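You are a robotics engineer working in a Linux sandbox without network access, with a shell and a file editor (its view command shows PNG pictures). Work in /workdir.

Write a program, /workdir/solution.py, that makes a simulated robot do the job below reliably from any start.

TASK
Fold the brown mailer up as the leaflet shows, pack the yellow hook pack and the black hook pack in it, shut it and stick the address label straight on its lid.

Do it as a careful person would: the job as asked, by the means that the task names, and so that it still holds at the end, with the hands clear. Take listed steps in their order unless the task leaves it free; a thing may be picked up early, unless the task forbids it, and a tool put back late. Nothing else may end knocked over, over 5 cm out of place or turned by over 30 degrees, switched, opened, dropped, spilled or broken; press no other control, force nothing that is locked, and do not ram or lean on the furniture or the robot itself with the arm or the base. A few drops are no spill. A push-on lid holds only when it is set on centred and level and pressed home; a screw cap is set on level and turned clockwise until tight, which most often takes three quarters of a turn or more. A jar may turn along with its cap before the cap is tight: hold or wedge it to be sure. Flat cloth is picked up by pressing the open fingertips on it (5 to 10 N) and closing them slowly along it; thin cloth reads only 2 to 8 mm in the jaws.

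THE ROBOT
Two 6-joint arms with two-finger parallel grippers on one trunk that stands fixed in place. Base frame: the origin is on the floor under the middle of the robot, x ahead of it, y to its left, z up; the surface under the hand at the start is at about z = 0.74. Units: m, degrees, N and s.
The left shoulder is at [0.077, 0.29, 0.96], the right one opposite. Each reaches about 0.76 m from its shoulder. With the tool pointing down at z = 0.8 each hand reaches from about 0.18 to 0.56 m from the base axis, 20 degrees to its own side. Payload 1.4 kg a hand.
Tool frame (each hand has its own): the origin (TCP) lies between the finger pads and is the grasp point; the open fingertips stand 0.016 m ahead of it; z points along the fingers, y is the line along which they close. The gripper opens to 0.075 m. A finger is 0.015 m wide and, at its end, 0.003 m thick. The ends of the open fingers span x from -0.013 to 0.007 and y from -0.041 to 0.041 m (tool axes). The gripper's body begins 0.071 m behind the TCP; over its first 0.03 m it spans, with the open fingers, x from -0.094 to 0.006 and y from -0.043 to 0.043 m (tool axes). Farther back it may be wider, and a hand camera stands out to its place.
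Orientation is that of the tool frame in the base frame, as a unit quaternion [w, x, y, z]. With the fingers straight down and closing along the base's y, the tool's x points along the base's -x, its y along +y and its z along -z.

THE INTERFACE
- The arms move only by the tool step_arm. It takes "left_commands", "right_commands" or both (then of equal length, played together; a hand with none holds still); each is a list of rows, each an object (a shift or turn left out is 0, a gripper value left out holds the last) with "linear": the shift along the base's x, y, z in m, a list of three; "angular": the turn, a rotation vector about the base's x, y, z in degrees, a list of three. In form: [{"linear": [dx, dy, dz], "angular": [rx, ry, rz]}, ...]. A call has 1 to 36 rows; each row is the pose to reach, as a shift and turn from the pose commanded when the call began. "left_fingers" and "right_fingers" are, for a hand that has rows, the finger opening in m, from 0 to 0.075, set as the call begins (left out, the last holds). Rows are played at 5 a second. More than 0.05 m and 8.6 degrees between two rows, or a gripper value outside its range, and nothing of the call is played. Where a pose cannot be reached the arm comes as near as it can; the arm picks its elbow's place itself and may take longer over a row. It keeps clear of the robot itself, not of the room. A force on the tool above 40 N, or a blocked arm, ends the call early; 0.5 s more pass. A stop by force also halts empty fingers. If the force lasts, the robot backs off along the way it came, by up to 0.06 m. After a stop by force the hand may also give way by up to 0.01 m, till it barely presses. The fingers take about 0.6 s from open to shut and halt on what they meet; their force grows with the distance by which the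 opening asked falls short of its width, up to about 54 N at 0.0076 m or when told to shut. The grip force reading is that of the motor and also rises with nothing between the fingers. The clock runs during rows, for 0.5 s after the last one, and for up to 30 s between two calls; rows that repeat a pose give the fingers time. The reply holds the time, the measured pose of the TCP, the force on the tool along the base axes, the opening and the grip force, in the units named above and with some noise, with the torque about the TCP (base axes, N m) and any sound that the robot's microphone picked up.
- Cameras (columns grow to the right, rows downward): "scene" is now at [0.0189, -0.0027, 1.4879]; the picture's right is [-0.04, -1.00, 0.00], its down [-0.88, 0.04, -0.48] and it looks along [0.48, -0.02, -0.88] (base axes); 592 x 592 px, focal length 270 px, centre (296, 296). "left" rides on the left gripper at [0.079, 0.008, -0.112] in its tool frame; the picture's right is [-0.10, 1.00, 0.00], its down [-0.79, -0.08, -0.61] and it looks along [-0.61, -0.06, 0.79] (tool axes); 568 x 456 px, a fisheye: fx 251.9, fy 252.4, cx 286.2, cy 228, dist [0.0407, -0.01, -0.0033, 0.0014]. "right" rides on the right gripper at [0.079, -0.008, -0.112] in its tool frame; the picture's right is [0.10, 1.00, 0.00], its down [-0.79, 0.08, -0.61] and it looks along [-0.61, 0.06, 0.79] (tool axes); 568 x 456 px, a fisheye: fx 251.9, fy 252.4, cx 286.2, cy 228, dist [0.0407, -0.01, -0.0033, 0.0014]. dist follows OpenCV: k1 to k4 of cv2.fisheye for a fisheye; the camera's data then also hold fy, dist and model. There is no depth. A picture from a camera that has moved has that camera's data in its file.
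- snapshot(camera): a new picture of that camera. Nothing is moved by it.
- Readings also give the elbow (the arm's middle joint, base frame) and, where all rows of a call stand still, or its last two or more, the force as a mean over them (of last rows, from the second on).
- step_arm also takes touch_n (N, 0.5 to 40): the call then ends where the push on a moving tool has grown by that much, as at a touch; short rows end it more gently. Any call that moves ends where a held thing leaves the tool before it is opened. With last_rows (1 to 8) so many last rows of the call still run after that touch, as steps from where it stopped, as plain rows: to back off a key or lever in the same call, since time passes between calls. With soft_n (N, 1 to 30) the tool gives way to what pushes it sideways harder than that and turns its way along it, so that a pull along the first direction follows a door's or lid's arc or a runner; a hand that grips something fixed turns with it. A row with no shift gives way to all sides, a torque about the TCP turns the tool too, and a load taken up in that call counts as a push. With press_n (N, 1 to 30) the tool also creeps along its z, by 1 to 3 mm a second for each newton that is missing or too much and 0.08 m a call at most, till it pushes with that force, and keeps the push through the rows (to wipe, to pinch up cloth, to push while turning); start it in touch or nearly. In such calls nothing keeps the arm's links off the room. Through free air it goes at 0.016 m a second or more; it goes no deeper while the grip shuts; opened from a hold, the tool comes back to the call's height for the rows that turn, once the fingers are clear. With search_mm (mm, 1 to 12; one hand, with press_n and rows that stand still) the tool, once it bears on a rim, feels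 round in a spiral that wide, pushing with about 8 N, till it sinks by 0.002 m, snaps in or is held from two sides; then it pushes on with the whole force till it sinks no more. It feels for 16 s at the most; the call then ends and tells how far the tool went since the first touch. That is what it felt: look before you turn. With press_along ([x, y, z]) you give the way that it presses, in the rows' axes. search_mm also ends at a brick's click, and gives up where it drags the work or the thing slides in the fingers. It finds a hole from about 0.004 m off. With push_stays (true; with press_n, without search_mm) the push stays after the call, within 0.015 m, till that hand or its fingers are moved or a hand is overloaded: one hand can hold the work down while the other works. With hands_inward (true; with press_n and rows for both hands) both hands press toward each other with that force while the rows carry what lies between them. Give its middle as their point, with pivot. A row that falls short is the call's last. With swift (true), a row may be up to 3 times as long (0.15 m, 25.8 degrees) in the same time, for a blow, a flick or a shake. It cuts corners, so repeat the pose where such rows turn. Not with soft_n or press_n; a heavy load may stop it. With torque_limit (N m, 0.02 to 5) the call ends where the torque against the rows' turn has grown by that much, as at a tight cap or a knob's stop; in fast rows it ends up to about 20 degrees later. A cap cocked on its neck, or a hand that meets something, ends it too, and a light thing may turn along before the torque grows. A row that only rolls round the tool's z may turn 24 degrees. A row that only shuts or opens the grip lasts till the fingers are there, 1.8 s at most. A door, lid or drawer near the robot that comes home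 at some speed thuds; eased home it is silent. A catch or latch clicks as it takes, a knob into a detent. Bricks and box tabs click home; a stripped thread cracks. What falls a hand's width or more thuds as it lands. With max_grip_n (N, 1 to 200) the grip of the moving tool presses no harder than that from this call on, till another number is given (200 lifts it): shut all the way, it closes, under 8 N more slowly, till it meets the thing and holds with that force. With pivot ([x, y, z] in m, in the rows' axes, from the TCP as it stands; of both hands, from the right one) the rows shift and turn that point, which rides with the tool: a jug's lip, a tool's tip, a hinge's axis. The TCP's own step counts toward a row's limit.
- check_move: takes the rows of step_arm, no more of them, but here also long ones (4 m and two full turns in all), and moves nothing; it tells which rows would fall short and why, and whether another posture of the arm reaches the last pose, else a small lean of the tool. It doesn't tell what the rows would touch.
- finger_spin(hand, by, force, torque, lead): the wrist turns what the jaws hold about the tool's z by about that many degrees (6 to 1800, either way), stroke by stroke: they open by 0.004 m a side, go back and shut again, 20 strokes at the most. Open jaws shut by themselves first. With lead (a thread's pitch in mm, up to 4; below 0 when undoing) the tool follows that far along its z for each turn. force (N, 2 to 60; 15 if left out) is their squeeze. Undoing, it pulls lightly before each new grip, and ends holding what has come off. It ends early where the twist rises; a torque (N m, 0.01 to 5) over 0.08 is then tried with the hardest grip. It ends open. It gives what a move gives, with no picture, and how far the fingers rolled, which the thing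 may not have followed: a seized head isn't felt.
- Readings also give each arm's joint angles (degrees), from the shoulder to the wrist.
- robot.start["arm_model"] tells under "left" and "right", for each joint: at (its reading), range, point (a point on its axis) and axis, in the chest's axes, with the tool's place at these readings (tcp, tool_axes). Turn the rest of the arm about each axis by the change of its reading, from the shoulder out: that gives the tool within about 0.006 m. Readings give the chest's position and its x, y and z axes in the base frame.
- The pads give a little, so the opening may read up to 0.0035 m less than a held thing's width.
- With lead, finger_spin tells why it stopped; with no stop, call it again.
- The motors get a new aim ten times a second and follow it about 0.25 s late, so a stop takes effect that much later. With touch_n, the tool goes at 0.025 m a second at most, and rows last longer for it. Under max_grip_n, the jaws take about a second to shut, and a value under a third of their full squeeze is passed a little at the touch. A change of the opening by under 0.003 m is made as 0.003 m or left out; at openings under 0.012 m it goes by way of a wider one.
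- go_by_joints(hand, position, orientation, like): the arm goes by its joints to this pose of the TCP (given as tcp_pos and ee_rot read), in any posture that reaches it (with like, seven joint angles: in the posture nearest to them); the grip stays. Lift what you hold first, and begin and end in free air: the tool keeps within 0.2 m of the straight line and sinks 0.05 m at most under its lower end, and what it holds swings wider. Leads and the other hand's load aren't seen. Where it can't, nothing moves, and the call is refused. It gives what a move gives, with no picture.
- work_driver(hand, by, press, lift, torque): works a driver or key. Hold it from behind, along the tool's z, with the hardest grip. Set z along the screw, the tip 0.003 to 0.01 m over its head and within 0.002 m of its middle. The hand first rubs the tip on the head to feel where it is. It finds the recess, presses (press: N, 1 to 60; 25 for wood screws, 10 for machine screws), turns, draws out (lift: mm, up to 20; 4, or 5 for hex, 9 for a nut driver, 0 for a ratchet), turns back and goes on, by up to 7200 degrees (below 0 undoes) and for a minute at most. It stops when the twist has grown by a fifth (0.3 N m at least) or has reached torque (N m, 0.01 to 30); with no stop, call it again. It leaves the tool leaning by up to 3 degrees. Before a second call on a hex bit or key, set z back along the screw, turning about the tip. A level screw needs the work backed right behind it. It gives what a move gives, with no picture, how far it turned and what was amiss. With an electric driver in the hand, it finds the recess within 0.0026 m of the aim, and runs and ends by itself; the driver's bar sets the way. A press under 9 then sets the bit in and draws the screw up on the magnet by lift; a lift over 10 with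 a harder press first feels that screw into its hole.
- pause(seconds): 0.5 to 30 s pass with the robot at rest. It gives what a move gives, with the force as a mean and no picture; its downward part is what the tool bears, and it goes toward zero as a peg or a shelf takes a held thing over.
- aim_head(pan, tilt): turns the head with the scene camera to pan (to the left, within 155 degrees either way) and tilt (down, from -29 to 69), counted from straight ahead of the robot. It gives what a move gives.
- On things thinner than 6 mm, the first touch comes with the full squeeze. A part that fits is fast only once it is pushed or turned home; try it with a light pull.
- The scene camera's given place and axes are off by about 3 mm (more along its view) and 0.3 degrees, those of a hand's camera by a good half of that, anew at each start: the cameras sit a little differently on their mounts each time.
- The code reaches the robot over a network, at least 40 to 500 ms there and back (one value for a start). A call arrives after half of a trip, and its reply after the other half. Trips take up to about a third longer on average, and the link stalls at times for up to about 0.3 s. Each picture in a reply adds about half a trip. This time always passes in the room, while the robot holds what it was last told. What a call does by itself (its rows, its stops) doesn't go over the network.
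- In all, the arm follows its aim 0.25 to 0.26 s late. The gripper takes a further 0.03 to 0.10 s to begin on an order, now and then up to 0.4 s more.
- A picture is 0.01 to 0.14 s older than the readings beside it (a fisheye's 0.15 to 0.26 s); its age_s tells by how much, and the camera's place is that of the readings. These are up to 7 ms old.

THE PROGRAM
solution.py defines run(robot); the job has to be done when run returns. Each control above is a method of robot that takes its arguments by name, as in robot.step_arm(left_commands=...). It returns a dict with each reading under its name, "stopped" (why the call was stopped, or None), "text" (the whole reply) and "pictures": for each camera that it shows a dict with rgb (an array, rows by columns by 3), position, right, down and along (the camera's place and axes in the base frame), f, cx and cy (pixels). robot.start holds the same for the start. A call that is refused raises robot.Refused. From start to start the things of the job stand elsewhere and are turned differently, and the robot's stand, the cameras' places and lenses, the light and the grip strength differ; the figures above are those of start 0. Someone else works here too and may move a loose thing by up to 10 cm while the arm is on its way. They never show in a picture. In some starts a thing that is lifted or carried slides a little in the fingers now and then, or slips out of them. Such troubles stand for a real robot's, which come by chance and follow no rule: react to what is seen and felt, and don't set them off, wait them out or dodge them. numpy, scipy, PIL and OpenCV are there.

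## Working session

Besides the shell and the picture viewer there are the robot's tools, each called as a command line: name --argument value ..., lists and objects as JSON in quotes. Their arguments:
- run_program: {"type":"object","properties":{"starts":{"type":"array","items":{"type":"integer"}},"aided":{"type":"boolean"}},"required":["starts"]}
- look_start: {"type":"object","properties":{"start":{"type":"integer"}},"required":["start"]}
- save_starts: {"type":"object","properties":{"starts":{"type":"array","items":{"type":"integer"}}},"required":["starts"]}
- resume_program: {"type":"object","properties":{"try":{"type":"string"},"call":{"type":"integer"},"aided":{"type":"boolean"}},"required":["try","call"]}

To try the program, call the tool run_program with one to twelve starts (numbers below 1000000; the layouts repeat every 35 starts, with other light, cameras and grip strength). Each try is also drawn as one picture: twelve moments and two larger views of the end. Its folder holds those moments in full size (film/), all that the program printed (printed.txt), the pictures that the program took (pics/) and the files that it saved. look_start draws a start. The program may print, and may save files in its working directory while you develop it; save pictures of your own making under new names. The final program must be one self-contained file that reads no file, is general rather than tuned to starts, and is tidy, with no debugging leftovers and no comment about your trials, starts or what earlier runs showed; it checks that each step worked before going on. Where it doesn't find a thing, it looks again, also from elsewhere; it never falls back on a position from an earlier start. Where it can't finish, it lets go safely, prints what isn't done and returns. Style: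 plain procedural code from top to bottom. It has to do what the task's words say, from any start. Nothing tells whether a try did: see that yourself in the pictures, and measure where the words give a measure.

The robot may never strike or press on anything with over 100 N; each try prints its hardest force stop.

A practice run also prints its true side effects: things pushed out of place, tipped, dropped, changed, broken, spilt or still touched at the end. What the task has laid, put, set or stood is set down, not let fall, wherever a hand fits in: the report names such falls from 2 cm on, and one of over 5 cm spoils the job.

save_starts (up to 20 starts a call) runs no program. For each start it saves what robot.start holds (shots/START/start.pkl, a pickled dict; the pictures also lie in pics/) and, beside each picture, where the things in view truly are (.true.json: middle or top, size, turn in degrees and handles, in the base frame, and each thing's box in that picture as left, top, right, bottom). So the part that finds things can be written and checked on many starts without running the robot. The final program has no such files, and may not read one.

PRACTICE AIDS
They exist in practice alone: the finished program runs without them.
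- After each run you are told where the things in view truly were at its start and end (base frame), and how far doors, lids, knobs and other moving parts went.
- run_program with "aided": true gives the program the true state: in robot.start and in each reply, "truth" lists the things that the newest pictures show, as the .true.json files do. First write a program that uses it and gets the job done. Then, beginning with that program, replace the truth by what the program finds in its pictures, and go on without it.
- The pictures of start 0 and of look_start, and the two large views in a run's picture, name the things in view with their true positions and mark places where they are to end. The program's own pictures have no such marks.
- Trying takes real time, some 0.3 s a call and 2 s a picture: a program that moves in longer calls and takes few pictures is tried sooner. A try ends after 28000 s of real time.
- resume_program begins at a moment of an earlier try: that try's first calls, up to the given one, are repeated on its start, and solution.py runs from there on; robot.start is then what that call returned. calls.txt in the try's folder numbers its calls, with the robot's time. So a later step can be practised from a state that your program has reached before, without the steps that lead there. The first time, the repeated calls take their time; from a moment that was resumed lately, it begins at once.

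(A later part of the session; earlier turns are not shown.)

```bash
cd /workdir; cat src/i_walls.py dev/x13.py dev/harness.py dev/build.py
```

```text
def fork(hand, angle, beta, delta, lag, width, radius=0.078, v=0.066):
    """The pose in which open jaws straddle the lid's root from the side, the rear finger at the back wall's angle."""
    s = SIDE[hand]
    R = rz(s * beta) @ rx(-s * delta) @ ry(lag)
    R = hand_pose((0, 0, 0), R @ (0, -s, 0), R @ (-1, 0, 0))[:3, :3]
    S["pt"] = point = vec(0.007, -np.sign(R[2, 1]) * width / 2, 0.016)
    return S["box"] @ crease_frame("back") @ pose(ry(-angle)) @ pose(R, vec(radius, s * v, -0.0015) - R @ point)


def hold_front_wall(hand):
    """Pinches the front wall, stands it upright and holds the mailer down by it."""
    at_angle = lambda a: slanted(hand, on_arc("front", a, 0.032, -0.042 * SIDE[hand]), 35, 90 - a, 90)
    angle = S["angles"]["front"]
    hop(hand, backed(at_angle(angle), 0.05), width=0.035, over=0.1)
    move({hand: at_angle(angle)}, speed=0.1)
    grip({hand: 0})
    move({hand: [(at_angle((angle + 88) / 2), (0, 0, -3)), (at_angle(88), (0, 0, -5)), (at_angle(88), (0, 0, -8))]}, speed=0.08)
    S["hold"] = hand, at_angle(88), 8


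def release(width=0.03, back=0.06):
    hand, T, _ = S.pop("hold")
    move({hand: T})
    grip({hand: width}, 2)
    move({hand: backed(T, back)})


def fold_back_ear(hand):
    s, name = SIDE[hand], hand + " back ear"
    along, r = -s * 0.073, 0.042
    hop(hand, slanted(hand, on_arc(name, -10, 0.07, along, 0.012), 55, 10, 0), width=0)
    work(hand, [slanted(hand, on_arc(name, -10, r, along, 0.012), 55, 10, 0)])
    bend(hand, name, [(0, r, along, 55, 12, 0), (30, r, along, 55, 30, -15), (60, r, along, 38, 42, -20), (90, r, along, 35, 44, -20),
                      (115, r, along, 33, 42, 20), (135, r, along, 30, 28, 75), (158, r, along, 35, 24, 90)], rest=4)
    work(hand, [S["aim"][hand], slanted(hand, on_arc(name, 120, 0.055, along - s * 0.02, 0.005), 35, 30, 90),
                slanted(hand, (-0.01, s * 0.09, 0.085), 40, 20, 90)])


def fold_front_ear(hand):
    s, name = SIDE[hand], hand + " front ear"
    along, r, start = s * 0.1, 0.04, S["angles"][name] - 12
    hop(hand, slanted(hand, on_arc(name, start, r, along, 0.0045), 50, 15, 90), width=0)
    bend(hand, name, [(start, r, along, 50, 15, 90), (75, r, along, 50, 15, 90), (100, r, along, 50, 0, 90),
                      (125, r, along, 45, -10, 90), (152, r, along, 40, -10, 90)], rest=4)
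    work(hand, [slanted(hand, on_arc(name, 110, 0.045, along, 0.005), 45, 0, 90), slanted(hand, (-0.01, s * 0.1, 0.09), 45, 10, 90)])


def right_back_wall(hand):
    """Brings the back wall upright again; its crease is slack toward the back."""
    go({hand: backed(fork(hand, 58, -15, 0, 10, 0.05), 0.075)}, {hand: 0.05})
    work(hand, [fork(hand, 58, -15, 0, 10, 0.05)])
    work(hand, [fork(hand, 95, -15, 0, 25, 0.05)], rest=3)
    work(hand, [fork(hand, 72, -15, 0, 10, 0.05), backed(fork(hand, 72, -15, 0, 10, 0.05), 0.08)])


def roll_side(hand):
    """Lifts a side flap, rolls it over the ears and presses its tabs home. Tells whether they clicked."""
    s = SIDE[hand]
    holder, held, force = S["hold"]

    def step(outer, top, inner, r, u, push, *attitude, width=0.0):
        angles = {**S["angles"], hand + " outer": outer, hand + " top": top, hand + " inner": inner}
        point = apply(placing(hand + " inner", angles), (u, s * (0.1561 + r), -0.0025))
        return slanted(hand, point, *attitude, finger=-width / 2), push * along_box(rx(s * (outer + top + inner))[:, 2])

    under = lambda v: slanted(hand, (-0.03, s * v, 0.007), 35, 35, 0)
    hop(hand, raised(under(0.235), 0.02), width=0)
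    edge = S["box"] @ pose(p=(0, -s * 0.088, 0))
    move({holder: [(held, (0, 0, -2)), edge @ pose(rx(s * 11)) @ inv(edge) @ held]}, speed=0.08, rest=1); tell('tilted')
    move({hand: [raised(under(0.215), 0.008), under(0.19)]}, speed=0.1)
    move({holder: [held, (held, (0, 0, -force))]}, speed=0.08); tell('down')
    work(hand, [step(15, 2, 2, 0.038, -0.028, 0.2, 42, 35, 0), step(35, 8, 6, 0.038, -0.025, 0.4, 55, 30, 0),
                step(50, 11, 9, 0.04, -0.02, 0.5, 62, 25, 0)], speed=0.08); tell(50)
    work(hand, [step(60, 14, 11, 0.04, -0.015, 0.6, 62, 25, 0, width=0.06), step(75, 18, 14, 0.04, -0.015, 0.6, 62, 25, 0, width=0.06),
                step(90, 22, 18, 0.04, -0.015, 0.8, 60, 25, 0, width=0.06), step(90, 35, 30, 0.04, -0.015, 1, 45, 25, 0, width=0.06),
                step(90, 48, 42, 0.04, -0.015, 1.2, 34, 25, 0, width=0.06)], speed=0.07, fingers={hand: 0.06}); where(hand); tell('flat')
    work(hand, [step(90, 65, 60, 0.035, 0, 1.5, 21, 35, 0, width=0.046)], speed=0.05, fingers={hand: 0.046})
    work(hand, [step(90, 76, 76, 0.038, 0.015, 0.5, 6, 46, 0, width=0.028)], speed=0.05, fingers={hand: 0.028}); where(hand); tell(158)
    astride = lambda z, v=0.085: slanted(hand, (0.026, s * v, z), 0, 52, 0)
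    work(hand, [astride(0.026, 0.078)], speed=0.05)
    work(hand, [astride(0.026)], speed=0.05, fingers={hand: 0}, rest=6, max_grip_n=30); where(hand); tell('pinch')
    work(hand, [astride(0.026)], fingers={hand: 0}, rest=2, max_grip_n=6)
    for push in (8, 13, 18):
        work(hand, [(astride(0.023), (0, 0, -push))], rest=2); where(hand); tell(push)
        clicked = "click" in S["reply"]["text"]
        if clicked:
            break
    work(hand, [astride(0.026)])
    work(hand, [astride(0.026)], fingers={hand: 0.035}, rest=2, max_grip_n=200)
    work(hand, [backed(astride(0.026), 0.03), raised(backed(astride(0.026), 0.03), 0.06)])
    return clicked
def run(robot):
    dev_begin(robot); robot=S['robot']; S['angles'].update({'back':88,'left outer':90,'left top':90,'left inner':90})
    release(); sync(); go({'right':slanted('right',(-0.02,-0.13,0.11),45,15,45)})
    hold_front_wall('left'); where('left',TIP); sync('held')
    fold_back_ear('right'); sync('back ear',rbe=85)
    fold_front_ear('right'); sync('front ear',rfe=85)
    print(roll_side('right')); sync('rolled',ro=90,rt=90,ri=90)
    release(); park('left','right'); look('scene'); sync('parked')
    checkpoint('e')

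import pickle as _pk, base64 as _b64, zlib as _zl
np.set_printoptions(precision=1, suppress=True, linewidth=200)
class _Count:
    def __init__(s, r, n): s._r = r; s.n = n; s.start = r.start; s.Refused = r.Refused; s.truth = {}; s.last=None
    def __getattr__(s, k):
        f = getattr(s._r, k)
        def g(*a, **kw):
            out = f(*a, **kw); s.n += 1
            if isinstance(out, dict):
                s.last = out.get('truth')
                extra = [l for l in out.get('text', '').split('\n') if any(w in l for w in ('stopped', 'reach', 'leant', 'sound', 'click', 'heard', 'clear', 'left the', 'thud', 'slid'))]
                if extra and k!="check_move": print('  !', s.n, ' | '.join(extra)[:300])
            return out
        return g
SHORT = {'front wall': 'F', 'back wall': 'B', 'lid': 'Lid', 'tuck flap': 'T', 'left front ear': 'lfe', 'right front ear': 'rfe', 'left back ear': 'lbe', 'right back ear': 'rbe',
         'left outer wall': 'lo', 'left wall top': 'lt', 'left inner wall': 'li', 'right outer wall': 'ro', 'right wall top': 'rt', 'right inner wall': 'ri', 'left lid wing': 'lw', 'right lid wing': 'rw'}
def truth():
    d = {}
    for t in S['robot'].last or []:
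        if t['name'] == 'brown mailer': d['box'] = t
        elif t['name'][13:] in SHORT: d[SHORT[t['name'][13:]]] = t['now']
        elif t['name'] == 'address label': d['label'] = t
    return d
def tell(tag=''):
    d = truth(); b = d.get('box')
    s = ' '.join(f"{k}={d[k]:.0f}" for k in SHORT.values() if k in d and abs(d[k]) > 0.6)
    print(f"[{S['robot'].n}] {tag}:", s, moved(b))
def where(h, pt=None):
    pt = S.get('pt', TIP) if pt is None else pt
    B = S['box']; T = inv(B) @ tool(h); A = inv(B) @ S['aim'][h]
    print(' ', h[0], 'tip', apply(T, pt) * 1000, 'aim', apply(A, pt) * 1000, 'F', B[:3, :3].T @ S['reply'][h + '_ft_force'], 'w %.1f' % (opening(h) * 1000), 'rot', rotvec(T[:3,:3]@A[:3,:3].T))
def checkpoint(name):
    d = {k: v for k, v in S.items() if k != 'robot'}
    d['reply'] = {k: v for k, v in d['reply'].items() if k != 'pictures'}
    _pk.dump((S['robot'].n, d), open(f'ck_{name}.pkl', 'wb')); print('CHECKPOINT', name, S['robot'].n)
def dev_begin(robot):
    if _STATE:
        n, d = _pk.loads(_zl.decompress(_b64.b64decode(_STATE))); S['push']={h:np.zeros(3) for h in HANDS}; S.update(d); S['robot'] = _Count(robot, n); return True
    begin(_Count(robot, 0)); return False
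def keep(name, obj): _pk.dump(obj, open(name + '.pkl', 'wb'))
def moved(b):
    if not b: return ''
    s = '| box %s %s t%s' % (b['centre'], b['yaw'] + 90, b['tilt'])
    if s == S.get('_moved'): return ''
    S['_moved'] = s; return s

LONG={'F':'front','B':'back','Lid':'lid','T':'flap',**{a[0]+k:f'{a} {n}' for a in HANDS for k,n in dict(fe='front ear',be='back ear',o='outer',t='top',i='inner',w='wing').items()}}
def check(*a,**k): pass
def sync(tag='',**dry):
    if globals().get('DRY'): S['angles'].update({LONG[k]:v for k,v in dry.items()}); return
    d=truth(); b=d.get('box'); tell(tag)
    S['angles'].update({LONG[k]:v for k,v in dry.items()})
    S['angles'].update({n:d[k] for k,n in LONG.items() if k in d})
    if b:
        T=on_table(b['centre'][0],b['centre'][1],b['yaw']+90)
        if '_off' not in S: S['_off']=S['box'][:3,3]-T[:3,3]
        S['box']=shifted(T,S['_off'])

def brief(hand,name):
    p=apply(inv(S['box']@crease_frame(name))@tool(hand),S['pt'])*1000; F=(S['box']@crease_frame(name))[:3,:3].T@S['reply'][hand+'_ft_force']; k=[k for k,n in LONG.items() if n==name][0]
    print(f'({p[0]:.1f},{p[2]+1.5:.1f}|{F[0]:.0f},{F[2]:.0f}|{truth().get(k,-99):.1f})',end=' ')
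import sys,glob,pickle,base64,zlib
# build.py experiment.py [checkpoint.pkl]
src=''.join(open(f).read() for f in sorted(glob.glob('/workdir/src/[a-y]_*.py')))
st=''
if len(sys.argv)>2:
    raw=open(sys.argv[2],'rb').read(); st=base64.b64encode(zlib.compress(raw)).decode(); print('resume at call',pickle.loads(raw)[0])
open('/workdir/solution.py','w').write(src+open('/workdir/dev/harness.py').read()+f'\n_STATE={st!r}\n'+open(sys.argv[1]).read())
compile(open('/workdir/solution.py').read(),'s','exec')
```

```bash
cd /workdir; cat src/d_blank.py src/e_setup.py; cat dev/dry.py
```

```text
# ---------------------------------------------------------------- the flat blank
# The mailer's frame: origin under the middle of its floor, x toward the lid, y to the left, z up.

CARD = 0.003
HALF_OUTLINE = np.array([
    (-117.5, 12), (-117.5, 85), (-116, 85), (-116, 116), (-101, 138), (-63, 138), (-57.5, 138), (-57.5, 149),
    (-52.5, 149), (-49.5, 216), (49.5, 216), (52.5, 149), (57.5, 149), (57.5, 138), (63, 138), (101, 138),
    (116, 116), (116, 85), (119, 83), (130, 102), (145, 114), (168, 128), (201, 128), (219.5, 78), (227.5, 73),
    (267, 73), (278, 69), (282, 58), (282, 0)]) / 1000
OUTLINE = np.vstack([HALF_OUTLINE, HALF_OUTLINE[::-1] * [1, -1]])


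def edge_points(polygon, step=0.004):
    """Points along the long sides of a clockwise polygon, with their outward normals."""
    points, normals = [], []
    for a, b in zip(polygon, np.roll(polygon, -1, 0)):
        length = np.linalg.norm(b - a)
        for t in np.arange(0.004, length - 0.003, step) if length > 0.012 else []:
            points.append([*(a + (b - a) * t / length), CARD])
            normals.append([(a[1] - b[1]) / length, (b[0] - a[0]) / length, 0])
    return np.array(points), np.array(normals)


def find_edges(picture, camera, points, normals, reach):
    """Seeks the step from card to table across each point; gives which were found, where, and the normals."""
    uv = project(picture, points, camera)
    along = project(picture, points + 1e-4 * np.cross(normals, [0, 0, 1]), camera) - uv
    across = np.c_[-along[:, 1], along[:, 0]] / np.linalg.norm(along, axis=1, keepdims=True)
    across *= np.sign(np.sum(across * (project(picture, points + 1e-4 * normals, camera) - uv), 1))[:, None]
    steps = np.arange(-reach - 6, reach + 6.1, 0.5)
    line = sample(picture["smooth"], uv[:, None] + steps[None, :, None] * across[:, None])
    red = redness(line)
    fall = (line[:, 10:-14, 0] - line[:, 14:-10, 0]) * ((red[:, 4:-20] > 0.02) & (red[:, 24:] < -0.05))
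    i, k = np.arange(len(uv)), np.clip(fall.argmax(1), 1, fall.shape[1] - 2)
    a, b, c = fall[i, k - 1], fall[i, k], fall[i, k + 1]
    found = (b > 8) & (a > 0) & (c > 0) & (b >= a) & (b >= c)
    t = steps[12 + k] + 0.25 * (a - c) / np.minimum(a - 2 * b + c, -1e-6)
    return found, uv + t[:, None] * across, across


def fit_outline(picture, camera_of, count, reaches, stiffness):
    """Fits count numbers, which give the camera's pose in the mailer's frame, to the blank's outline."""
    points, normals = edge_points(OUTLINE)
    x = np.zeros(count)
    for reach in reaches:
        found, at, across = find_edges(picture, camera_of(x), points, normals, reach)
        if found.sum() < 40:
            return x, 0
        start = x
        fit = least_squares(lambda y: np.r_[
            np.sum((project(picture, points[found], camera_of(y)) - at[found]) * across[found], 1),
            (y - start) * (0.5 if reach > 15 else 0.02), y * stiffness], x, loss="cauchy", f_scale=reach / 4)
        x = fit.x
    return x, int(np.sum(np.abs(fit.fun[:found.sum()]) < 1))


def on_table(x, y, yaw):
    return pose(rz(yaw), (x, y, TABLE))


def yaw_of(T):
    return np.degrees(np.arctan2(T[1, 0], T[0, 0]))


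def find_blank(picture):
    """The pose of the flat blank in a scene picture, or None."""
    cell = 0.006
    xs, ys = np.arange(-0.25, 1.15, cell), np.arange(-0.75, 0.95, cell)
    red = redness(plan_view(picture, pose(p=(0, 0, TABLE + CARD)), xs, ys))
    vote = (np.clip((red - 0.03) / 0.03, 0, 1) - np.clip((-red - 0.03) / 0.04, 0, 1)).astype(np.float32)
    best, half = (0, None), 52
    for yaw in range(-180, 180, 3):
        shape = np.zeros((2 * half + 1, 2 * half + 1), np.uint8)
        corners = (OUTLINE @ rz(yaw)[:2, :2].T)[:, ::-1] / cell + half
        cv2.fillPoly(shape, [np.round(corners * 16).astype(np.int32)], 1, shift=4)
        weights = 2.0 * shape - cv2.dilate(shape, np.ones((7, 7), np.uint8))
        _, score, _, (j, i) = cv2.minMaxLoc(cv2.matchTemplate(vote, weights.astype(np.float32), cv2.TM_CCORR))
        if score > best[0]:
            best = score, on_table(xs[i + half], ys[j + half], yaw)
    if best[1] is None:
        return None
    placed = lambda x: best[1] @ pose(rz(x[0]), (x[1] / 1000, x[2] / 1000, 0))
    x, hits = fit_outline(picture, lambda x: inv(placed(x)) @ picture["pose"], 3, (6, 4, 3, 2), 0)
    return placed(x) if hits > 120 else None


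def calibrate_head(picture, blank):
    """Corrects the scene camera's pose so that the blank has its true size and shape on the table."""
    x, hits = fit_outline(picture, lambda x: inv(blank) @ picture["pose"] @ small(x), 6, (3, 2, 2),
                          vec(2, 2, 2, 0.2, 0.2, 0.1))
    if hits > 120:
        S["head error"] = S.get("head error", np.eye(4)) @ small(x)


def sight_blank(hand, blank):
    """Measures the tool's true pose from a picture of the blank and adds it to the arm's calibration."""
    picture = look(hand)
    guess = inv(blank) @ picture["pose"]
    camera_of = lambda x: pose(turn(x[:3]) @ guess[:3, :3], guess[:3, 3] + x[3:] / 1000)
    sights = S.setdefault("sights", {h: [] for h in HANDS})[hand]
    x, hits = fit_outline(picture, camera_of, 6, (60, 40, 30, 20, 12, 6, 4, 3)[3 * (len(sights) > 1):], 0)
    if hits < 70:
        return False
    sights.append((picture["joints"], blank @ camera_of(x) @ inv(S["mount"][hand])))
    spread = vec(1, 1.5, 1.5, 5, 4, 3, 0.7, 0.7, 0.7, 12, 8, 4, 0.4, 0.4, 0.7, 2.5, 2.5, 2.5, 0.6, 0.6)
    usual = np.r_[np.zeros(18), 0.6, 0.6]

    def misfit(error):
        out = [(error - usual) / spread]
        for q, seen in sights:
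            T = true_pose(hand, q, error)
            out += [rotvec(T[:3, :3] @ seen[:3, :3].T) / 0.35, (T[:3, 3] - seen[:3, 3]) / 0.001]
        return np.concatenate(out)

    S["error"][hand] = least_squares(misfit, S["error"][hand], loss="soft_l1", f_scale=2, max_nfev=8).x
    S["aim"][hand] = tool(hand)
    return True


# ---------------------------------------------------------------- getting ready

def hand_pose(tip, pointing=(0, 0, -1), camera_side=(-1, 0, 0), point=TIP):
    """The tool pose that puts a point of the tool at tip, fingers along pointing, hand camera to camera_side."""
    z = unit(pointing)
    x = unit(np.asarray(camera_side, float) - z * (z @ np.asarray(camera_side, float)))
    R = np.stack([x, np.cross(z, x), z], 1)
    return pose(R, np.asarray(tip, float) - R @ point)


def park(*hands):
    move({h: swing(h, S["aim"][h], pose(DOWN, (0.29, 0.33 * SIDE[h], 0.99))) for h in hands}, speed=0.22)


def calibrate_arm(hand, blank):
    s = SIDE[hand]
    centre = blank[:3, 3]
    toward = np.degrees(np.arctan2(centre[1] - 0.3 * s, centre[0] - 0.06))
    for dx, dy, height, yaw, pitch, lean in ((0, 0.04, 0.13, 0, 0, 0), (-0.08, 0.1, 0.08, -30, -25, 0),
                                             (-0.04, -0.05, 0.07, 70, 0, -25), (0.08, 0, 0.07, 90, -10, 20),
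                                             (0.1, 0.06, 0.08, 0, -30, 20), (0.06, 0.1, 0.07, -80, -10, -20),
                                             (-0.06, 0.06, 0.06, -60, 10, 20), (0, 0.06, 0.1, 20, 10, -15)):
        R = rz(toward) @ ry(pitch) @ rx(s * lean) @ rz(s * yaw) @ DOWN
        T = pose(R, centre + vec(dx, s * dy, height))
        if motor_joints(hand, T)[1] > 3:
            move({hand: swing(hand, S["aim"][hand], T)}, speed=0.2, rest=1)
            sight_blank(hand, blank)

# dry run of solution.py on an ideal robot: reach, wrist distance, hand-hand and hand-table clearance
import runpy,sys,numpy as np,io,contextlib,os
from scipy.spatial import cKDTree
from scipy.spatial.transform import Rotation
G=runpy.run_path('/workdir/solution.py'); G=G['run'].__globals__; S=G['S']
C={'__name__':'x'}; exec(open('/workdir/dev/col.py').read().replace('step=0.003','step=0.006'),C)
import functools,pickle
FR,X=pickle.load(open('/workdir/dev/spheres.pkl','rb'))
parts=functools.lru_cache(None)(lambda h,w:np.vstack(list(C['parts'](h,w).values())))
class Any(dict):
    def __missing__(s,k): return 90.
class R:
    Refused=Exception; start={}; n=0
    def step_arm(s,**k):
        rep=dict(S['reply']); rep.update(stopped=None,text='',truth=[]); rows={}
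        for h in('left','right'):
            if h+'_fingers' in k: rep[h+'_gripper_width']=k[h+'_fingers']
            Cm=S['command'][h]
            rows[h]=[G['pose'](G['turn'](r['angular'])@Cm[:3,:3],Cm[:3,3]+r['linear']) for r in k.get(h+'_commands',[])]
            if rows[h]:
                q=G['motor_joints'](h,S['aim'][h])[0]; T=G['arm_frames'](h,q)[4]
                rep[h+'_tcp_pos']=T[:3,3]; rep[h+'_ee_rot']=np.roll(Rotation.from_matrix(T[:3,:3]).as_quat(),1)
        n=max(map(len,rows.values())); worst=[999]*4; mar={}; plate=99; ymax=0
        for i in sorted(set(list(range(0,n,2))+[n-1])):
            fr={};P={}
            for h in rows:
                q,m=G['joints_for'](h,rows[h][i] if rows[h] else S['command'][h]); fr[h]=G['arm_frames'](h,q)
                if m<mar.get(h,(99,))[0]: mar[h]=(round(m),np.round(q))
                P[h]=G['apply'](G['true_pose'](h,q),parts(h,round(float(rep[h+'_gripper_width']),2)))
                plate=min(plate,1000*np.maximum(P[h][:,0]-0.162,P[h][:,2]-0.856).min())
            Q={h:np.array([G['apply'](fr[h][k],c[:3]/1000)*1000 for k,c in zip(FR,X)]) for h in fr}
            ymax=max(ymax,(Q['left'][:,1]+X[:,3]).max())
            d=[(np.linalg.norm(Q['left'][:,None]-Q['right'][None],axis=-1)-X[:,3,None]-X[None,:,3]).min(),999]
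            d+=[cKDTree(P['left']).query(P['right'],distance_upper_bound=.05)[0].min()*1000]
            worst[:3]=np.minimum(worst[:3],d)
        if all(rows.values()) or 1:
            A={h:G['apply'](S['aim'][h],parts(h,round(float(rep[h+'_gripper_width']),2))) for h in rows}; ga=cKDTree(A['left']).query(A['right'],distance_upper_bound=.05)[0].min()*1000
        bad=[f'door {ymax:.0f}']*int(ymax>408)+[f'plate {plate:.0f}']*int(plate<3)+[f'aims {ga:.0f}']*int(ga<15)+[f'{h} margin {m}' for h,m in mar.items() if m[0]<2]+[f'arms {worst[0]:.0f}']*int(worst[0]<15)+[f'hands {worst[2]:.0f}']*int(worst[2]<12 and not any(np.any(S['push'][h][:2]) for h in rows))
        if bad:
            import traceback
            st=[f for f in traceback.extract_stack() if f.filename.endswith('solution.py') and f.name not in('play','move','g')]
            msg='>'.join(f'{f.name}:{f.lineno}' for f in st)+f' {st[-1].line[:40]} -> '+'; '.join(bad)
            key=tuple(f.lineno for f in st)
            if key!=getattr(s,'ln',0): sys.stderr.write(msg+'\n')
            s.ln=key
        return rep
    def pause(s,**k): return dict(S['reply'])
PART=functools.lru_cache(None)(lambda h,w:C['parts'](h,w))
def gaps(h,T,w,ang):
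    import cv2
    out=[]; T=G['inv'](S['box'])@T; tip=G['apply'](T,S['pt'])
    for part,P in PART(h,round(float(w),3)).items():
        P=G['apply'](T,P); P=P[np.linalg.norm(P-tip,axis=1)>0.012]
        out.append((P[:,2].min()*1000,part,'table'))
        for n,(par,cr,ol) in G['PANELS'].items():
            Q=G['apply'](G['inv'](G['placing'](n,ang)),P); Q=Q[abs(Q[:,2]-0.0015)<0.012]
            Q=Q[np.all((Q[:,:2]>ol[:,:2].min(0)-.012)&(Q[:,:2]<ol[:,:2].max(0)+.012),1)]
            if len(Q):
                c=(ol[:,:2]*1000).astype(np.float32); e=np.array([max(0,-cv2.pointPolygonTest(c,(float(q[0]*1000),float(q[1]*1000)),True)) for q in Q])
                out.append((np.hypot(e,(Q[:,2]-0.0015)*1000).min()-1.5,part,n))
    return sorted(out)
def check(h,T,ang={},w=None,tag=''):
    g=gaps(h,T,S['reply'][h+'_gripper_width'] if w is None else w,{**S['angles'],**ang})
    if 'hold' in S and S['hold'][0]!=h:
        pt=S['pt']; S['pt']=G['TIP']; g+=[(a,'HOLD '+b,c) for a,b,c in gaps(S['hold'][0],S['hold'][1],0,{**S['angles'],**ang}) if c not in('table','floor','front') and not c.endswith('outer')]; S['pt']=pt
    bad=[f'{b}/{c} {a:.0f}' for a,b,c in sorted(g) if a<(5 if c not in ang else 4 if b[0]!='f' else -9)]
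    key=[x.rsplit(' ',1)[0] for x in bad]; same=key==getattr(check,'k',None); check.k=key
    if bad and not same: sys.stderr.write(f'  gap {tag}{ {k:round(v) for k,v in ang.items()} }: '+', '.join(bad[:4])+'\n')
G['check']=check
G['look']=lambda c:None; G['truth']=lambda:Any(box=None); G['checkpoint']=lambda n:None; G['DRY']=True
os.chdir('/tmp')
with contextlib.redirect_stdout(io.StringIO()): G['run'](R())
print('dry ok')
```

```bash
cd /workdir; cat dev/x5.py dev/x7.py dev/att.py dev/x_cal.py dev/show.py
```

```text
def run(robot):
    dev_begin(robot); robot=S['robot']; S['angles']={n:0. for n in PANELS}
    hand,holder='right','left'; s=SIDE[hand]
    move({hand:S['aim'][hand]}); sync()
    goal=on_table(0.39,0.0,6)
    drag(goal,{h:(0,SIDE[h]*0.13) for h in HANDS})
    if globals().get('DRY'): S['box']=goal
    sync('dragged')
    hold(holder,-0.035,-s*0.02,40)
    print(lift_by_ear(hand)); let_go(); sync('ear',F=16,rfe=25)
    hold(holder,0.03,-s*0.02,40)
    al=-s*0.03; a0=S['angles']['front']
    def P(a,out=0):
        T=slanted(hand,on_arc('front',a,0.061,al,0.0015)-[0.005+out,0,0],25,20,90)
        return backed(T,-0.011)
    go({hand:raised(P(a0,0.012),0.04)},{hand:0}); 
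    push=lambda a:(P(a),along_box(4*ry(-min(30,90-a))[:,0]))
    work(hand,[P(a0,0.012),P(a0,0.002),push(a0+2),push(40)],speed=0.06); where(hand); tell(40)
    work(hand,[push(55),push(70)],speed=0.06); where(hand); tell(70)
    bend(hand,'front',[(85,0.049,al,25,20,90),(120,0.048,al,30,10,90)],0.2); where(hand); tell(120)
    bend(hand,'front',[(120,0.048,al,30,10,90),(145,0.048,al,30,5,90)],0.2,rest=20); where(hand); tell(145); look(hand)
    bend(hand,'front',[(145,0.048,al,30,5,90),(70,0.05,al,30,20,90)],0.0); work(hand,[raised(S['aim'][hand],0.06)])
    let_go(0.09); sync('rel',F=85); look(hand)
    checkpoint('a')
def run(robot):
    dev_begin(robot); robot=S['robot']
    hand,holder='left','right'; s=SIDE[hand]; wing=hand+' wing'
    flat=hand_pose((0.172,s*0.09,0.0015),(-0.08,-s,0),(-1,0,0))
    def W(th,phi,e): return S['box']@placing(wing,{**S['angles'],'back':th,'lid':phi-th,wing:e})@flat
    el=lambda a:np.sign(a)*min(abs(a),8+0.37*abs(a))
    def step(th,phi,e): return W(th,phi,e),(0.0035*el(th)-0.003*el(phi-th))/0.061*tangent('back',th)
    def fork(th,r,beta,delta,lag,w,v=0.066,behind=0.0015):
        C=crease_frame('back')@pose(ry(-th)); R=rz(s*beta)@rx(-s*delta)@ry(lag)
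        T=hand_pose((0,0,0),R@(0,-s,0),R@(-1,0,0))[:3,:3]
        S['pt']=pt=vec(0.007,-np.sign(T[2,1])*w/2,0.016)
        return S['box']@C@pose(T,vec(r,s*v,-behind)-T@pt)
    fstep=lambda th,r,*a:(fork(th,r,*a),0.004*max(0,min(th-50,el(th)))/r*tangent('back',th))
    G=inv(S['box'])@take_front_wall(holder); sync('pinched')
    C=crease_frame('front'); air=on_table(0.375,0.0,14)@pose(rx(s*15),(0,0,0.05))
    jaw=raised(air@inv(S['box'])@W(0,0,10),-0.02)
    hop(hand,backed(jaw,0.07),width=0.07,over=0.1)
    move({holder:[raised(S['box']@G,0.025),air@C@pose(ry(11))@inv(C)@G]},speed=0.08,rest=2); tell('lifted')
    move({hand:jaw},speed=0.1); grip({hand:0}); S['pt']=TIP; where(hand); tell('pinch')
    assert opening(hand)>0.001 or globals().get('DRY')
    S['box']=on_table(0.39,0.0,4); G=S['box']@G
    move({holder:[raised(G,0.02),G],hand:[raised(W(20,20,26),0.01),W(24,24,26)]},speed=0.08); grip({holder:0.03},2); move({holder:backed(G,0.045)})
    hold(holder,-0.02,-0.0,15,20,90); sync('held',B=24); S['pt']=TIP
    work(hand,[step(*a) for a in [(24,24,26),(42,39,26),(60,54,20),(80,70,15),(97,85,12)]],speed=0.07,rest=3); where(hand); tell(97)
    work(hand,[W(75,70,12),W(55,52,12)],speed=0.07); tell('rest')
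    let_go(0.06); hold(holder,-0.03,-s*0.125,40); sync('held',B=55)
    w=0.05
    work(hand,[fork(52,0.11,-5,-8,0,w,0.09,0.006)],fingers={hand:w},speed=0.05,rest=2); tell('open')
    work(hand,[fork(50,0.078,-12,-5,15,w,0.066,0.008)],speed=0.07); tell('slid'); look(hand)
    work(hand,[fstep(70,0.078,-15,0,20,w),fstep(90,0.078,-15,0,25,w)],speed=0.07); where(hand); tell(90)
    work(hand,[fstep(105,0.078,-17,8,27,w),fstep(120,0.078,-20,15,30,w)],speed=0.07); where(hand); tell(120)
    w=0.035
    work(hand,[fstep(135,0.078,-28,18,25,w),fstep(148,0.078,-35,20,20,w)],speed=0.07,fingers={hand:w},rest=2); where(hand); tell(148)
    insist(hand,8); where(hand); print(S['push'][hand]); robot.pause(seconds=4); tell(148); look('scene')
    work(hand,[fork(135,0.078,-28,18,25,w),fork(120,0.078,-20,15,25,w),fork(95,0.078,-15,0,15,w),fork(80,0.078,-15,0,5,w)],speed=0.07); tell('back')
    move({hand:backed(S['aim'][hand],0.08)}); let_go(0.09); sync('rel',B=85); look('scene')
    checkpoint('b')
# attitude search: from att import *; best(hand, tip, angles, ...)
import sys,glob,pickle,itertools,functools,numpy as np,cv2
exec(''.join(open(f).read() for f in sorted(glob.glob('/workdir/src/[a-y]_*.py'))))
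np.set_printoptions(precision=1, suppress=True, linewidth=200)
_C={'__name__':'x'}; exec(open('/workdir/dev/col.py').read().replace('step=0.003','step=0.005'),_C)
PART=functools.lru_cache(None)(lambda h,w:_C['parts'](h,w))
S.update(error={h:np.zeros(20) for h in HANDS},box=on_table(0.39,0,0),angles={n:0. for n in PANELS})
LONG={'F':'front','B':'back','Lid':'lid','T':'flap',**{a[0]+k:f'{a} {n}' for a in HANDS for k,n in dict(fe='front ear',be='back ear',o='outer',t='top',i='inner',w='wing').items()}}
def setang(**k): S['angles'].update({LONG[a]:v for a,v in k.items()})
def _poly(Q,ol):
    a=ol[:,:2]; b=np.roll(a,-1,0); d=b-a; t=np.clip(((Q[:,None,:2]-a)*d).sum(-1)/((d*d).sum(-1)+1e-12),0,1)
    e=np.linalg.norm(Q[:,None,:2]-a-t[...,None]*d,axis=-1).min(1)
    y=Q[:,None,1]; cr=((a[:,1]>y)!=(b[:,1]>y))&(Q[:,None,0]<a[:,0]+(y-a[:,1])*d[:,0]/(d[:,1]+1e-15))
    return np.where(cr.sum(1)%2,0,e)
def gaps(h,T,w=0,near=0.014,skip=()):
    out=[]; Tb=inv(S['box'])@T; tips=apply(Tb,[TIP+[0,w/2,0],TIP-[0,w/2,0]])
    fr={n:inv(placing(n,S['angles'])) for n in PANELS if n not in skip}
    for part,P0 in PART(h,round(float(w),3)).items():
        W=apply(T,P0); out.append((1000*np.maximum(W[:,0]-0.162,W[:,2]-0.856).min(),part,'plate'))
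        P=apply(Tb,P0); P=P[np.linalg.norm(P[:,None]-tips,axis=-1).min(1)>near]
        out.append((P[:,2].min()*1000,part,'table'))
        for n,F in fr.items():
            ol=PANELS[n][2]; Q=apply(F,P); Q=Q[abs(Q[:,2]-0.0015)<0.03]
            Q=Q[np.all((Q[:,:2]>ol[:,:2].min(0)-.03)&(Q[:,:2]<ol[:,:2].max(0)+.03),1)]
            if len(Q): out.append((1000*np.hypot(_poly(Q,ol),Q[:,2]-0.0015).min()-1.5,part,n))
    return sorted(out)
def margin(h,f,spread=((0,0,0),(0.02,0,4),(-0.015,0,-4))):
    B=S['box']; m=[]
    for dx,dy,da in spread:
        S['box']=on_table(B[0,3]+dx,B[1,3]+dy,yaw_of(B)+da); m.append(joints_for(h,f())[1])
    S['box']=B; return min(m)
def best(h,tip,leans,pitches,rolls,yaws=(0,),w=0,finger=0.,n=4,skip=(),near=0.014,cap=8):
    res=[]
    for a in itertools.product(leans,pitches,rolls,yaws):
        f=lambda:slanted(h,tip,*a,finger=finger); m=margin(h,f)
        if m<-3: res.append((m-50,a,m,None,None)); continue
        g=gaps(h,f(),w,near,skip); res.append((min(m,cap)+min(g[0][0],cap)+3*min(m,g[0][0],cap)+0.01*(m+g[0][0]),a,m,g[0],joints_for(h,f())[0]))
    res.sort(key=lambda r:-r[0]); print('tip',np.array(tip)*1000)
    for sc,a,m,g,q in res[:n]: print('  ',a,'margin %.0f'%m,'' if g is None else 'gap %.0f %s/%s'%g,'' if q is None else np.round(q))
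from scipy.spatial import cKDTree
_FR,_X=pickle.load(open('/workdir/dev/spheres.pkl','rb'))
def arms(P):
    Q={}
    for h,T in P.items():
        fr=arm_frames(h,joints_for(h,T)[0]); Q[h]=np.array([apply(fr[k],c[:3]/1000)*1000 for k,c in zip(_FR,_X)])
    return (np.linalg.norm(Q['left'][:,None]-Q['right'][None],axis=-1)-_X[:,3,None]-_X[None,:,3]).min()
def path(h,stations,grid,w=0,finger=0.,holder=None,cap=14,step=0.12,near=0.014):
    """stations: list of (angles dict, tip function); DP over attitude grid"""
    A=np.array(list(itertools.product(*grid)),float); D=np.abs(A[:,None]-A[None]).sum(-1)
    if holder is not None: tree=cKDTree(apply(holder,np.vstack(list(PART(other(h),0.003).values()))))
    tot=np.zeros(len(A)); back=[]; info=[]
    for ang,tip in stations:
        setang(**ang); p=tip(); c=np.zeros(len(A)); inf=[None]*len(A)
        for i,a in enumerate(A):
            f=lambda:slanted(h,p,*a,finger=finger); m=margin(h,f)
            if m<0: c[i]=500-m; inf[i]=f'm{m:.0f}'; continue
            T=f(); g=gaps(h,T,w,near); LN=[LONG[k] for k in ang]
            g=min((x[0]+(9 if x[2] in LN and x[1][0]=='f' else 0),*x) for x in g)
            hh=am=99
            if holder is not None:
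                hh=min(99,tree.query(apply(T,np.vstack(list(PART(h,round(w,3)).values()))[::3]),distance_upper_bound=.04)[0].min()*1000); am=arms({h:T,other(h):holder})
            c[i]=sum(max(0,cap-x)**2 for x in (m,g[0],hh-5,am-10)); inf[i]=f'm{m:.0f} g{g[1]:.0f} {g[2]}/{g[3]} hands{hh:.0f} arms{am:.0f}'
        M=tot[None]+step*D*(len(back)>0)+0.002*D**2*(len(back)>0); back.append(M.argmin(1)); tot=M.min(1)+c; info.append((ang,p,inf))
    i=tot.argmin(); out=[]
    for b,(ang,p,inf) in zip(back[::-1],info[::-1]): out.append(f'{ang} tip {np.round(p*1000)} {A[i]} {inf[i]}'); i=b[i]
    print('\n'.join(out[::-1]))
import pickle
def run(robot):
    st=robot.start
    cmd={h:read_pose(st,h) for h in HANDS}
    def go(fing={},**t):
        n=1
        for h,T in t.items():
            n=max(n,int(np.ceil(np.linalg.norm(T[:3,3]-cmd[h][:3,3])/0.04)),int(np.ceil(np.linalg.norm(rotvec(T[:3,:3]@cmd[h][:3,:3].T))/8)))
        kw=dict(fing)
        for h,T in t.items():
            dp=T[:3,3]-cmd[h][:3,3]; dr=rotvec(T[:3,:3]@cmd[h][:3,:3].T)
            kw[h+'_commands']=[{'linear':list(dp*min(1,i/n)),'angular':list(dr*min(1,i/n))} for i in range(1,n+3)]
            cmd[h]=T
        r=robot.step_arm(**kw)
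        if r['stopped'] or 'reach' in r['text']:
            print(r['text'])
            for h in t: cmd[h]=read_pose(r,h)
        return r
    park={h:pose(DOWN,(0.3,0.33*SIDE[h],1.0)) for h in HANDS}
    go(**park)
    data=[]
    data.append(robot.snapshot(camera='scene'))
    c=[t for t in st['truth'] if t['name']=='brown mailer'][0]['centre']
    rng=np.random.default_rng(1)
    for h in HANDS:
        k=0
        while k<22:
            R=rz(rng.uniform(-100,100))@ry(rng.uniform(-20,40))@rx(rng.uniform(-30,30))@DOWN
            p=vec(c[0]+rng.uniform(-0.08,0.15),c[1]+rng.uniform(-0.12,0.12),rng.uniform(0.79,0.88))
            T=pose(R,p)
            if min(joints_for(h,between(cmd[h],T,f))[1] for f in np.linspace(0.1,1,10))<4: continue
            if min(apply(between(cmd[h],T,f),[0.1,0,-0.11])[2] for f in np.linspace(0.1,1,10))<0.8: continue
            go(**{h:T}); r=robot.snapshot(camera=h); r['cmd']=T; r['hand']=h; data.append(r); k+=1
        go(**{h:between(cmd[h],park[h],0.5)}); go(**{h:park[h]})
    pickle.dump(data,open('cal.pkl','wb'))
import sys,glob,cv2,numpy as np,os
# show.py run [cam] [from:to] ; montage of the run's pictures
run=sys.argv[1]; cam=sys.argv[2] if len(sys.argv)>2 else 'all'
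fs=[f for f in sorted(glob.glob(f'/workdir/runs/{run}*/pics/*.png')) if not os.path.basename(f).startswith('000') and (cam=='all' or cam in os.path.basename(f) or (cam=='hand' and 'scene' not in f))]
if len(sys.argv)>3: fs=eval('fs['+sys.argv[3]+']') if ':' in sys.argv[3] else [fs[int(i)] for i in sys.argv[3].split(',')]
ims=[]
for f in fs:
    im=cv2.imread(f)
    if 'scene' in f:
        c=[int(x) for x in os.environ.get('C','285,290,95').split(',')]
        im=cv2.resize(im[c[1]-c[2]:c[1]+c[2],c[0]-c[2]*5//4:c[0]+c[2]*5//4],(480,384),interpolation=cv2.INTER_CUBIC)
    else: im=im[::-1,::-1][60:444,44:524]
    im=(255*(im/255.)**0.75).astype(np.uint8).copy()
    cv2.putText(im,os.path.basename(f)[:-4],(5,18),0,0.6,(0,0,255),2); ims.append(im)
n=min(len(ims),3 if len(ims) in (3,5,6,9) else 4)
while len(ims)%n: ims.append(np.zeros_like(ims[0]))
M=np.vstack([np.hstack(ims[i:i+n]) for i in range(0,len(ims),n)])
if M.shape[1]>1500: M=cv2.resize(M,None,fx=1500/M.shape[1],fy=1500/M.shape[1],interpolation=cv2.INTER_AREA)
cv2.imwrite('/workdir/dev/m.png',M); print(len(fs))
```

```bash
cd /workdir; python3 dev/build.py dev/x13.py runs/051_start0/ck_d.pkl; python3 dev/dry.py; sed -n 790,796p solution.py; cat runs/051_start0/printed.txt | tail -30
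```

```text
resume at call 137
dry ok
    work(hand, [astride(0.026)], speed=0.05, fingers={hand: 0}, rest=6, max_grip_n=30); where(hand); tell('pinch')
    work(hand, [astride(0.026)], fingers={hand: 0}, rest=2, max_grip_n=6)
    for push in (8, 13, 18):
        work(hand, [(astride(0.023), (0, 0, -push))], rest=2); where(hand); tell(push)
        clicked = "click" in S["reply"]["text"]
        if clicked:
            break
[118] tilted: F=86 B=83 lfe=84 rfe=21 rbe=-1 ro=3 rt=5 ri=1 | box [0.379, -0.006, 0.761] 4.0 t8
[120] down: F=88 B=82 lfe=84 rfe=21 lbe=84 rbe=-1 lo=10 lt=9 li=8 rt=1 | box [0.38, -0.008, 0.741] 4.0 t0
  l tip [-20.7 150.1  86.6] aim [-20.  148.2  90.5] F [-0.7  0.5 -0.8] w 0.0 rot [0.4 0.6 0.5]
[121] 50: F=88 lfe=84 rfe=21 lbe=84 rbe=-1 lo=47 lt=9 li=8 rt=1 lw=12 
  l tip [-16.1  65.7  99.6] aim [-15.   63.  102.1] F [-1.3  5.   2.1] w 60.0 rot [0.3 0.6 0.5]
[122] 90: F=88 lfe=90 rfe=21 lbe=90 rbe=-1 lo=90 lt=16 li=12 rt=1 lw=12 
  l tip [-15.1  44.7  72.8] aim [-15.   43.1  71.2] F [0.3 2.4 1.5] w 60.0 rot [-0.2  0.3  0.4]
[123] flat: F=88 B=82 lfe=90 rfe=21 lbe=90 lo=90 lt=63 li=20 rt=1 lw=12 
  l tip [-0.4 49.1 49.4] aim [ 0.  51.1 48.7] F [-0.  -0.6  3.9] w 46.1 rot [-0.9  0.4 -0.1]
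[124] 125: F=88 B=82 lfe=90 rfe=21 lbe=90 lo=90 lt=71 li=53 rt=1 lw=12 
  l tip [11.4 62.  30. ] aim [15.  60.2 32.6] F [-1.7  2.6  2.8] w 28.4 rot [ 0.1  0.8 -0.2]
[125] 158: F=88 B=83 lfe=90 rfe=21 lbe=90 lo=90 lt=77 li=79 rt=1 lw=12 
  l tip [24.7 76.6 22.8] aim [26. 78. 21.] F [-3.5  2.7  7.7] w 28.4 rot [-0.2  0.2 -0.2]
[126] at: F=88 B=83 lfe=90 rfe=21 lbe=90 lo=90 lt=81 li=78 rt=1 lw=12 | box [0.381, -0.008, 0.741] 4.0 t0
  l tip [25.8 84.4 24.3] aim [26. 85. 21.] F [-2.1  3.2  5.4] w 9.0 rot [-0.1  0.1 -0.5]
[128] pinch: F=87 B=84 lfe=90 rfe=21 lbe=90 lo=90 lt=72 li=109 rt=1 lw=12 | box [0.381, -0.009, 0.742] 3.0 t0
  l tip [25.7 84.3 24.4] aim [26. 85. 21.] F [-1.9  0.2  4.6] w 9.3 rot [-0.2  0.1 -0.4]
[129] light: F=87 B=84 lfe=90 rfe=21 lbe=90 lo=90 lt=72 li=108 rt=1 lw=12 
  ! 130 heard: click, click
  l tip [26.8 80.6 23.8] aim [26. 85. 14.] F [-7.1  3.1 17.7] w 9.3 rot [-0.9 -0.5 -0.3]
[130] down 5: F=87 B=87 lfe=90 rfe=21 lbe=90 lo=90 lt=82 li=98 rt=1 lw=12 | box [0.381, -0.009, 0.741] 3.0 t0
  ! 131 stopped in row 4 (left hand): the arm was blocked; the commanded pose is now the measured one
  l tip [27.7 82.6 24. ] aim [27.7 82.6 24. ] F [-0.6  2.   4.9] w 9.3 rot [0. 0. 0.]
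[131] down 10: F=88 B=88 lfe=90 rfe=21 lbe=90 lo=90 lt=90 li=91 rt=1 lw=12 | box [0.384, -0.009, 0.742] 3.0 t1
  ! 132 stopped in row 6 (left hand): the arm was blocked; the commanded pose is now the measured one
  l tip [29.5 80.6 23.7] aim [29.5 80.6 23.7] F [-0.7  2.3  6.5] w 9.3 rot [0. 0. 0.]
[132] down 14: F=88 B=88 lfe=90 rfe=21 lbe=90 lo=90 lt=90 li=90 rt=1 lw=12 | box [0.386, -0.01, 0.743] 3.0 t1
[134] open: F=88 B=88 lfe=90 rfe=21 lbe=90 lo=90 lt=90 li=90 rt=1 lw=12 | box [0.385, -0.009, 0.743] 3.0 t1
[135] rel: F=88 Lid=1 lfe=90 rfe=21 lbe=90 lo=90 lt=90 li=90 rt=1 lw=12 | box [0.381, -0.007, 0.743] 5.0 t1
CHECKPOINT d 137run:871>roll_side:793>work:595 return move(paths, **options) -> plate -6
```

resume_program --try "051_start0" --call 137 --aided true

```text
start 0: the program ran to its end; ended at 360 s after 37 calls; force stops 0; side effects: none; picture: runs/052_start0/film.png
truly, at the start (base frame, m): brown mailer middle [0.391, 0.018, 0.741], turned -100.0 degrees; hook pack middle [0.32, 0.259, 0.749], turned -74.0 degrees; brown mailer inside top [0.395, 0.017, 0.743], turned -100.0 degrees; hook pack middle [0.467, 0.33, 0.749], turned 12.0 degrees; address label middle [0.5, -0.372, 0.815], turned -109.0 degrees; brown mailer right front ear middle [0.287, -0.075, 0.741], turned to -0.0 degrees (shut 90.0, open 0.0); brown mailer right outer wall middle [0.37, -0.099, 0.741], turned to -0.0 degrees (shut 90.0, open 0.0); brown mailer right wall top middle [0.364, -0.133, 0.741], turned to 0.0 degrees (shut 90.0, open 0.0); brown mailer right inner wall middle [0.358, -0.165, 0.741], turned to 0.0 degrees (shut 90.0, open 0.0); brown mailer front wall middle [0.306, 0.033, 0.741], turned to 0.0 degrees (shut 90.0, open 0.0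); brown mailer right back ear middle [0.456, -0.106, 0.741], turned to 0.0 degrees (shut 90.0, open 0.0); brown mailer left front ear middle [0.327, 0.141, 0.741], turned to -0.0 degrees (shut 90.0, open 0.0); brown mailer back wall middle [0.477, 0.002, 0.741], turned to -0.0 degrees (shut 90.0, open 0.0); brown mailer left outer wall middle [0.413, 0.135, 0.741], turned to -0.0 degrees (shut 90.0, open 0.0); brown mailer left wall top middle [0.419, 0.168, 0.741], turned to 0.0 degrees (shut 90.0, open 0.0); brown mailer left inner wall middle [0.425, 0.201, 0.741], turned to 0.0 degrees (shut 90.0, open 0.0)
truly, at the end (base frame, m): brown mailer middle [0.367, -0.006, 0.741], turned -86.0 degrees; hook pack middle [0.321, 0.256, 0.749], turned -74.0 degrees; brown mailer inside top [0.371, -0.006, 0.743], turned -86.0 degrees; hook pack middle [0.467, 0.33, 0.749], turned 12.0 degrees; address label middle [0.5, -0.372, 0.815], turned -109.0 degrees; door lever middle [0.089, 0.464, 1.021], turned to -0.0 degrees (shut 0.0, open 40.0); brown mailer left lid wing middle [0.415, 0.096, 0.858], turned to 11.6 degrees (shut 90.0, open 0.0); brown mailer right lid wing middle [0.433, -0.101, 0.858], turned to 0.1 degrees (shut 90.0, open 0.0); brown mailer right wall top middle [0.373, -0.091, 0.803], turned to 79.3 degrees (shut 90.0, open 0.0); brown mailer left wall top middle [0.361, 0.079, 0.803], turned to 89.3 degrees (shut 90.0, open 0.0); brown mailer right front ear middle [0.34, -0.093, 0.771], turned to 89.5 degrees (shut 90.0, open 0.0); brown mailer left front ear middle [0.329, 0.077, 0.771], turned to 89.5 degrees (shut 90.0, open 0.0); brown mailer right outer wall middle [0.373, -0.094, 0.772], turned to 89.6 degrees (shut 90.0, open 0.0); brown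 mailer left outer wall middle [0.361, 0.082, 0.772], turned to 89.5 degrees (shut 90.0, open 0.0); brown mailer right inner wall middle [0.372, -0.087, 0.774], turned to 99.9 degrees (shut 90.0, open 0.0); brown mailer left inner wall middle [0.361, 0.075, 0.773], turned to 90.0 degrees (shut 90.0, open 0.0)
truly, parts that move: brown mailer right front ear turns from 90 (shut) to 0 (open) degrees: -0 at the start, -0 to 162.4 on the way, 89.5 at the end; brown mailer right outer wall turns from 90 (shut) to 0 (open) degrees: -0 at the start, -0.4 to 90.4 on the way, 89.6 at the end; brown mailer right wall top turns from 90 (shut) to 0 (open) degrees: 0 at the start, 0 to 98.2 on the way, 79.3 at the end; brown mailer right inner wall turns from 90 (shut) to 0 (open) degrees: 0 at the start, 0 to 103.3 on the way, 99.9 at the end; brown mailer front wall turns from 90 (shut) to 0 (open) degrees: 0 at the start, 0 to 88.6 on the way, 88.5 at the end; brown mailer right back ear turns from 90 (shut) to 0 (open) degrees: 0 at the start, -1.1 to 161 on the way, 89.5 at the end; brown mailer left front ear turns from 90 (shut) to 0 (open) degrees: -0 at the start, -0 to 90.1 on the way, 89.5 at the end; brown mailer back wall turns from 90 (shut) to 0 (open) degrees: -0 at the start, -0 to 88.3 on the way, 88.3 at the end
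[140] : F=88 B=88 lfe=90 rfe=21 lbe=90 lo=90 lt=90 li=90 rt=1 lw=12 | box [0.376, -0.006, 0.741] 5.0 t0
  l tip [-65.9  37.6  21.9] aim [-57.6  42.   33.5] F [-0.3  1.9 11.1] w 2.0 rot [ 2.7  0.5 -1. ]
[145] held: F=88 B=88 lfe=90 rfe=21 lbe=90 rbe=-1 lo=90 lt=89 li=90 rt=1 | box [0.367, -0.009, 0.742] 4.0 t0
[149] back ear: F=88 lfe=90 rfe=21 lbe=90 rbe=86 lo=90 lt=89 li=90 rt=1 
[152] front ear: F=89 B=88 lfe=90 rfe=87 lbe=90 rbe=86 lo=90 lt=89 li=90 rt=1 
[154] tilted: F=89 B=88 lfe=90 rfe=87 lbe=90 lo=90 lt=89 li=90 rt=1 ri=1 lw=12 | box [0.365, -0.008, 0.76] 3.0 t12
[156] down: F=89 B=88 lfe=90 rfe=87 lbe=90 rbe=86 lo=90 lt=89 li=90 ro=14 rt=9 ri=8 | box [0.367, -0.007, 0.742] 4.0 t0
[157] 50: F=89 lfe=90 rfe=87 lbe=90 rbe=86 lo=90 lt=89 li=90 ro=50 rt=8 ri=7 
  r tip [-18.3 -44.7  69.9] aim [-15.  -43.1  71.2] F [-2.1 -1.5 -0.5] w 60.3 rot [0.4 0.5 0.3]
[158] flat: F=88 lfe=90 rfe=90 lbe=90 rbe=90 lo=90 lt=89 li=90 ro=90 rt=75 ri=12 | box [0.367, -0.007, 0.741] 4.0 t0
  r tip [  9.4 -62.1  29.9] aim [ 15.  -60.2  32.6] F [-0.8 -2.5  3.3] w 26.7 rot [0.2 0.7 0.1]
[160] 158: F=89 B=88 lfe=90 rfe=89 lbe=90 rbe=89 lo=90 lt=89 li=90 ro=89 rt=98 ri=56 | box [0.367, -0.006, 0.742] 4.0 t0
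  r tip [ 21.4 -80.9  23.7] aim [ 26. -85.  26.] F [-0.9 -0.6 -0.5] w 17.4 rot [2.1 0.5 0.8]
[162] pinch: F=88 B=88 lfe=90 rfe=90 lbe=90 rbe=90 lo=90 lt=89 li=90 ro=90 rt=79 ri=89 | box [0.368, -0.006, 0.742] 4.0 t0
  r tip [ 25.4 -81.4  27.4] aim [ 26. -85.  23.] F [-2.7 -0.3 15.6] w 8.7 rot [ 1.3 -0.7  1.2]
[164] 8: F=88 lfe=90 rfe=90 lbe=90 rbe=90 lo=90 lt=89 li=90 ro=90 rt=77 ri=103 | box [0.368, -0.005, 0.741] 5.0 t0
  r tip [ 26.6 -79.6  29.6] aim [ 26. -85.  23.] F [-1.6 -0.7 17.8] w 8.7 rot [ 1.3 -1.1  1. ]
[165] 13: F=88 lfe=90 rfe=90 lbe=90 rbe=90 lo=90 lt=89 li=90 ro=90 rt=78 ri=103 
  r tip [ 26.1 -81.3  27.1] aim [ 26. -85.  23.] F [-2.4 -0.9 22.2] w 8.7 rot [ 1.  -0.9  1. ]
[166] 18: F=88 lfe=90 rfe=90 lbe=90 rbe=90 lo=90 lt=89 li=90 ro=90 rt=78 ri=102 
False
[169] rolled: F=88 lfe=90 rfe=90 lbe=90 rbe=90 lo=90 lt=89 li=90 ro=90 rt=79 ri=100 | box [0.367, -0.006, 0.742] 4.0 t0
[174] parked: lfe=90 rfe=90 lo=90 lt=89 li=90 ro=90 rt=79 ri=100 lw=12 | box [0.367, -0.006, 0.741] 4.0 t0
CHECKPOINT e 174
```

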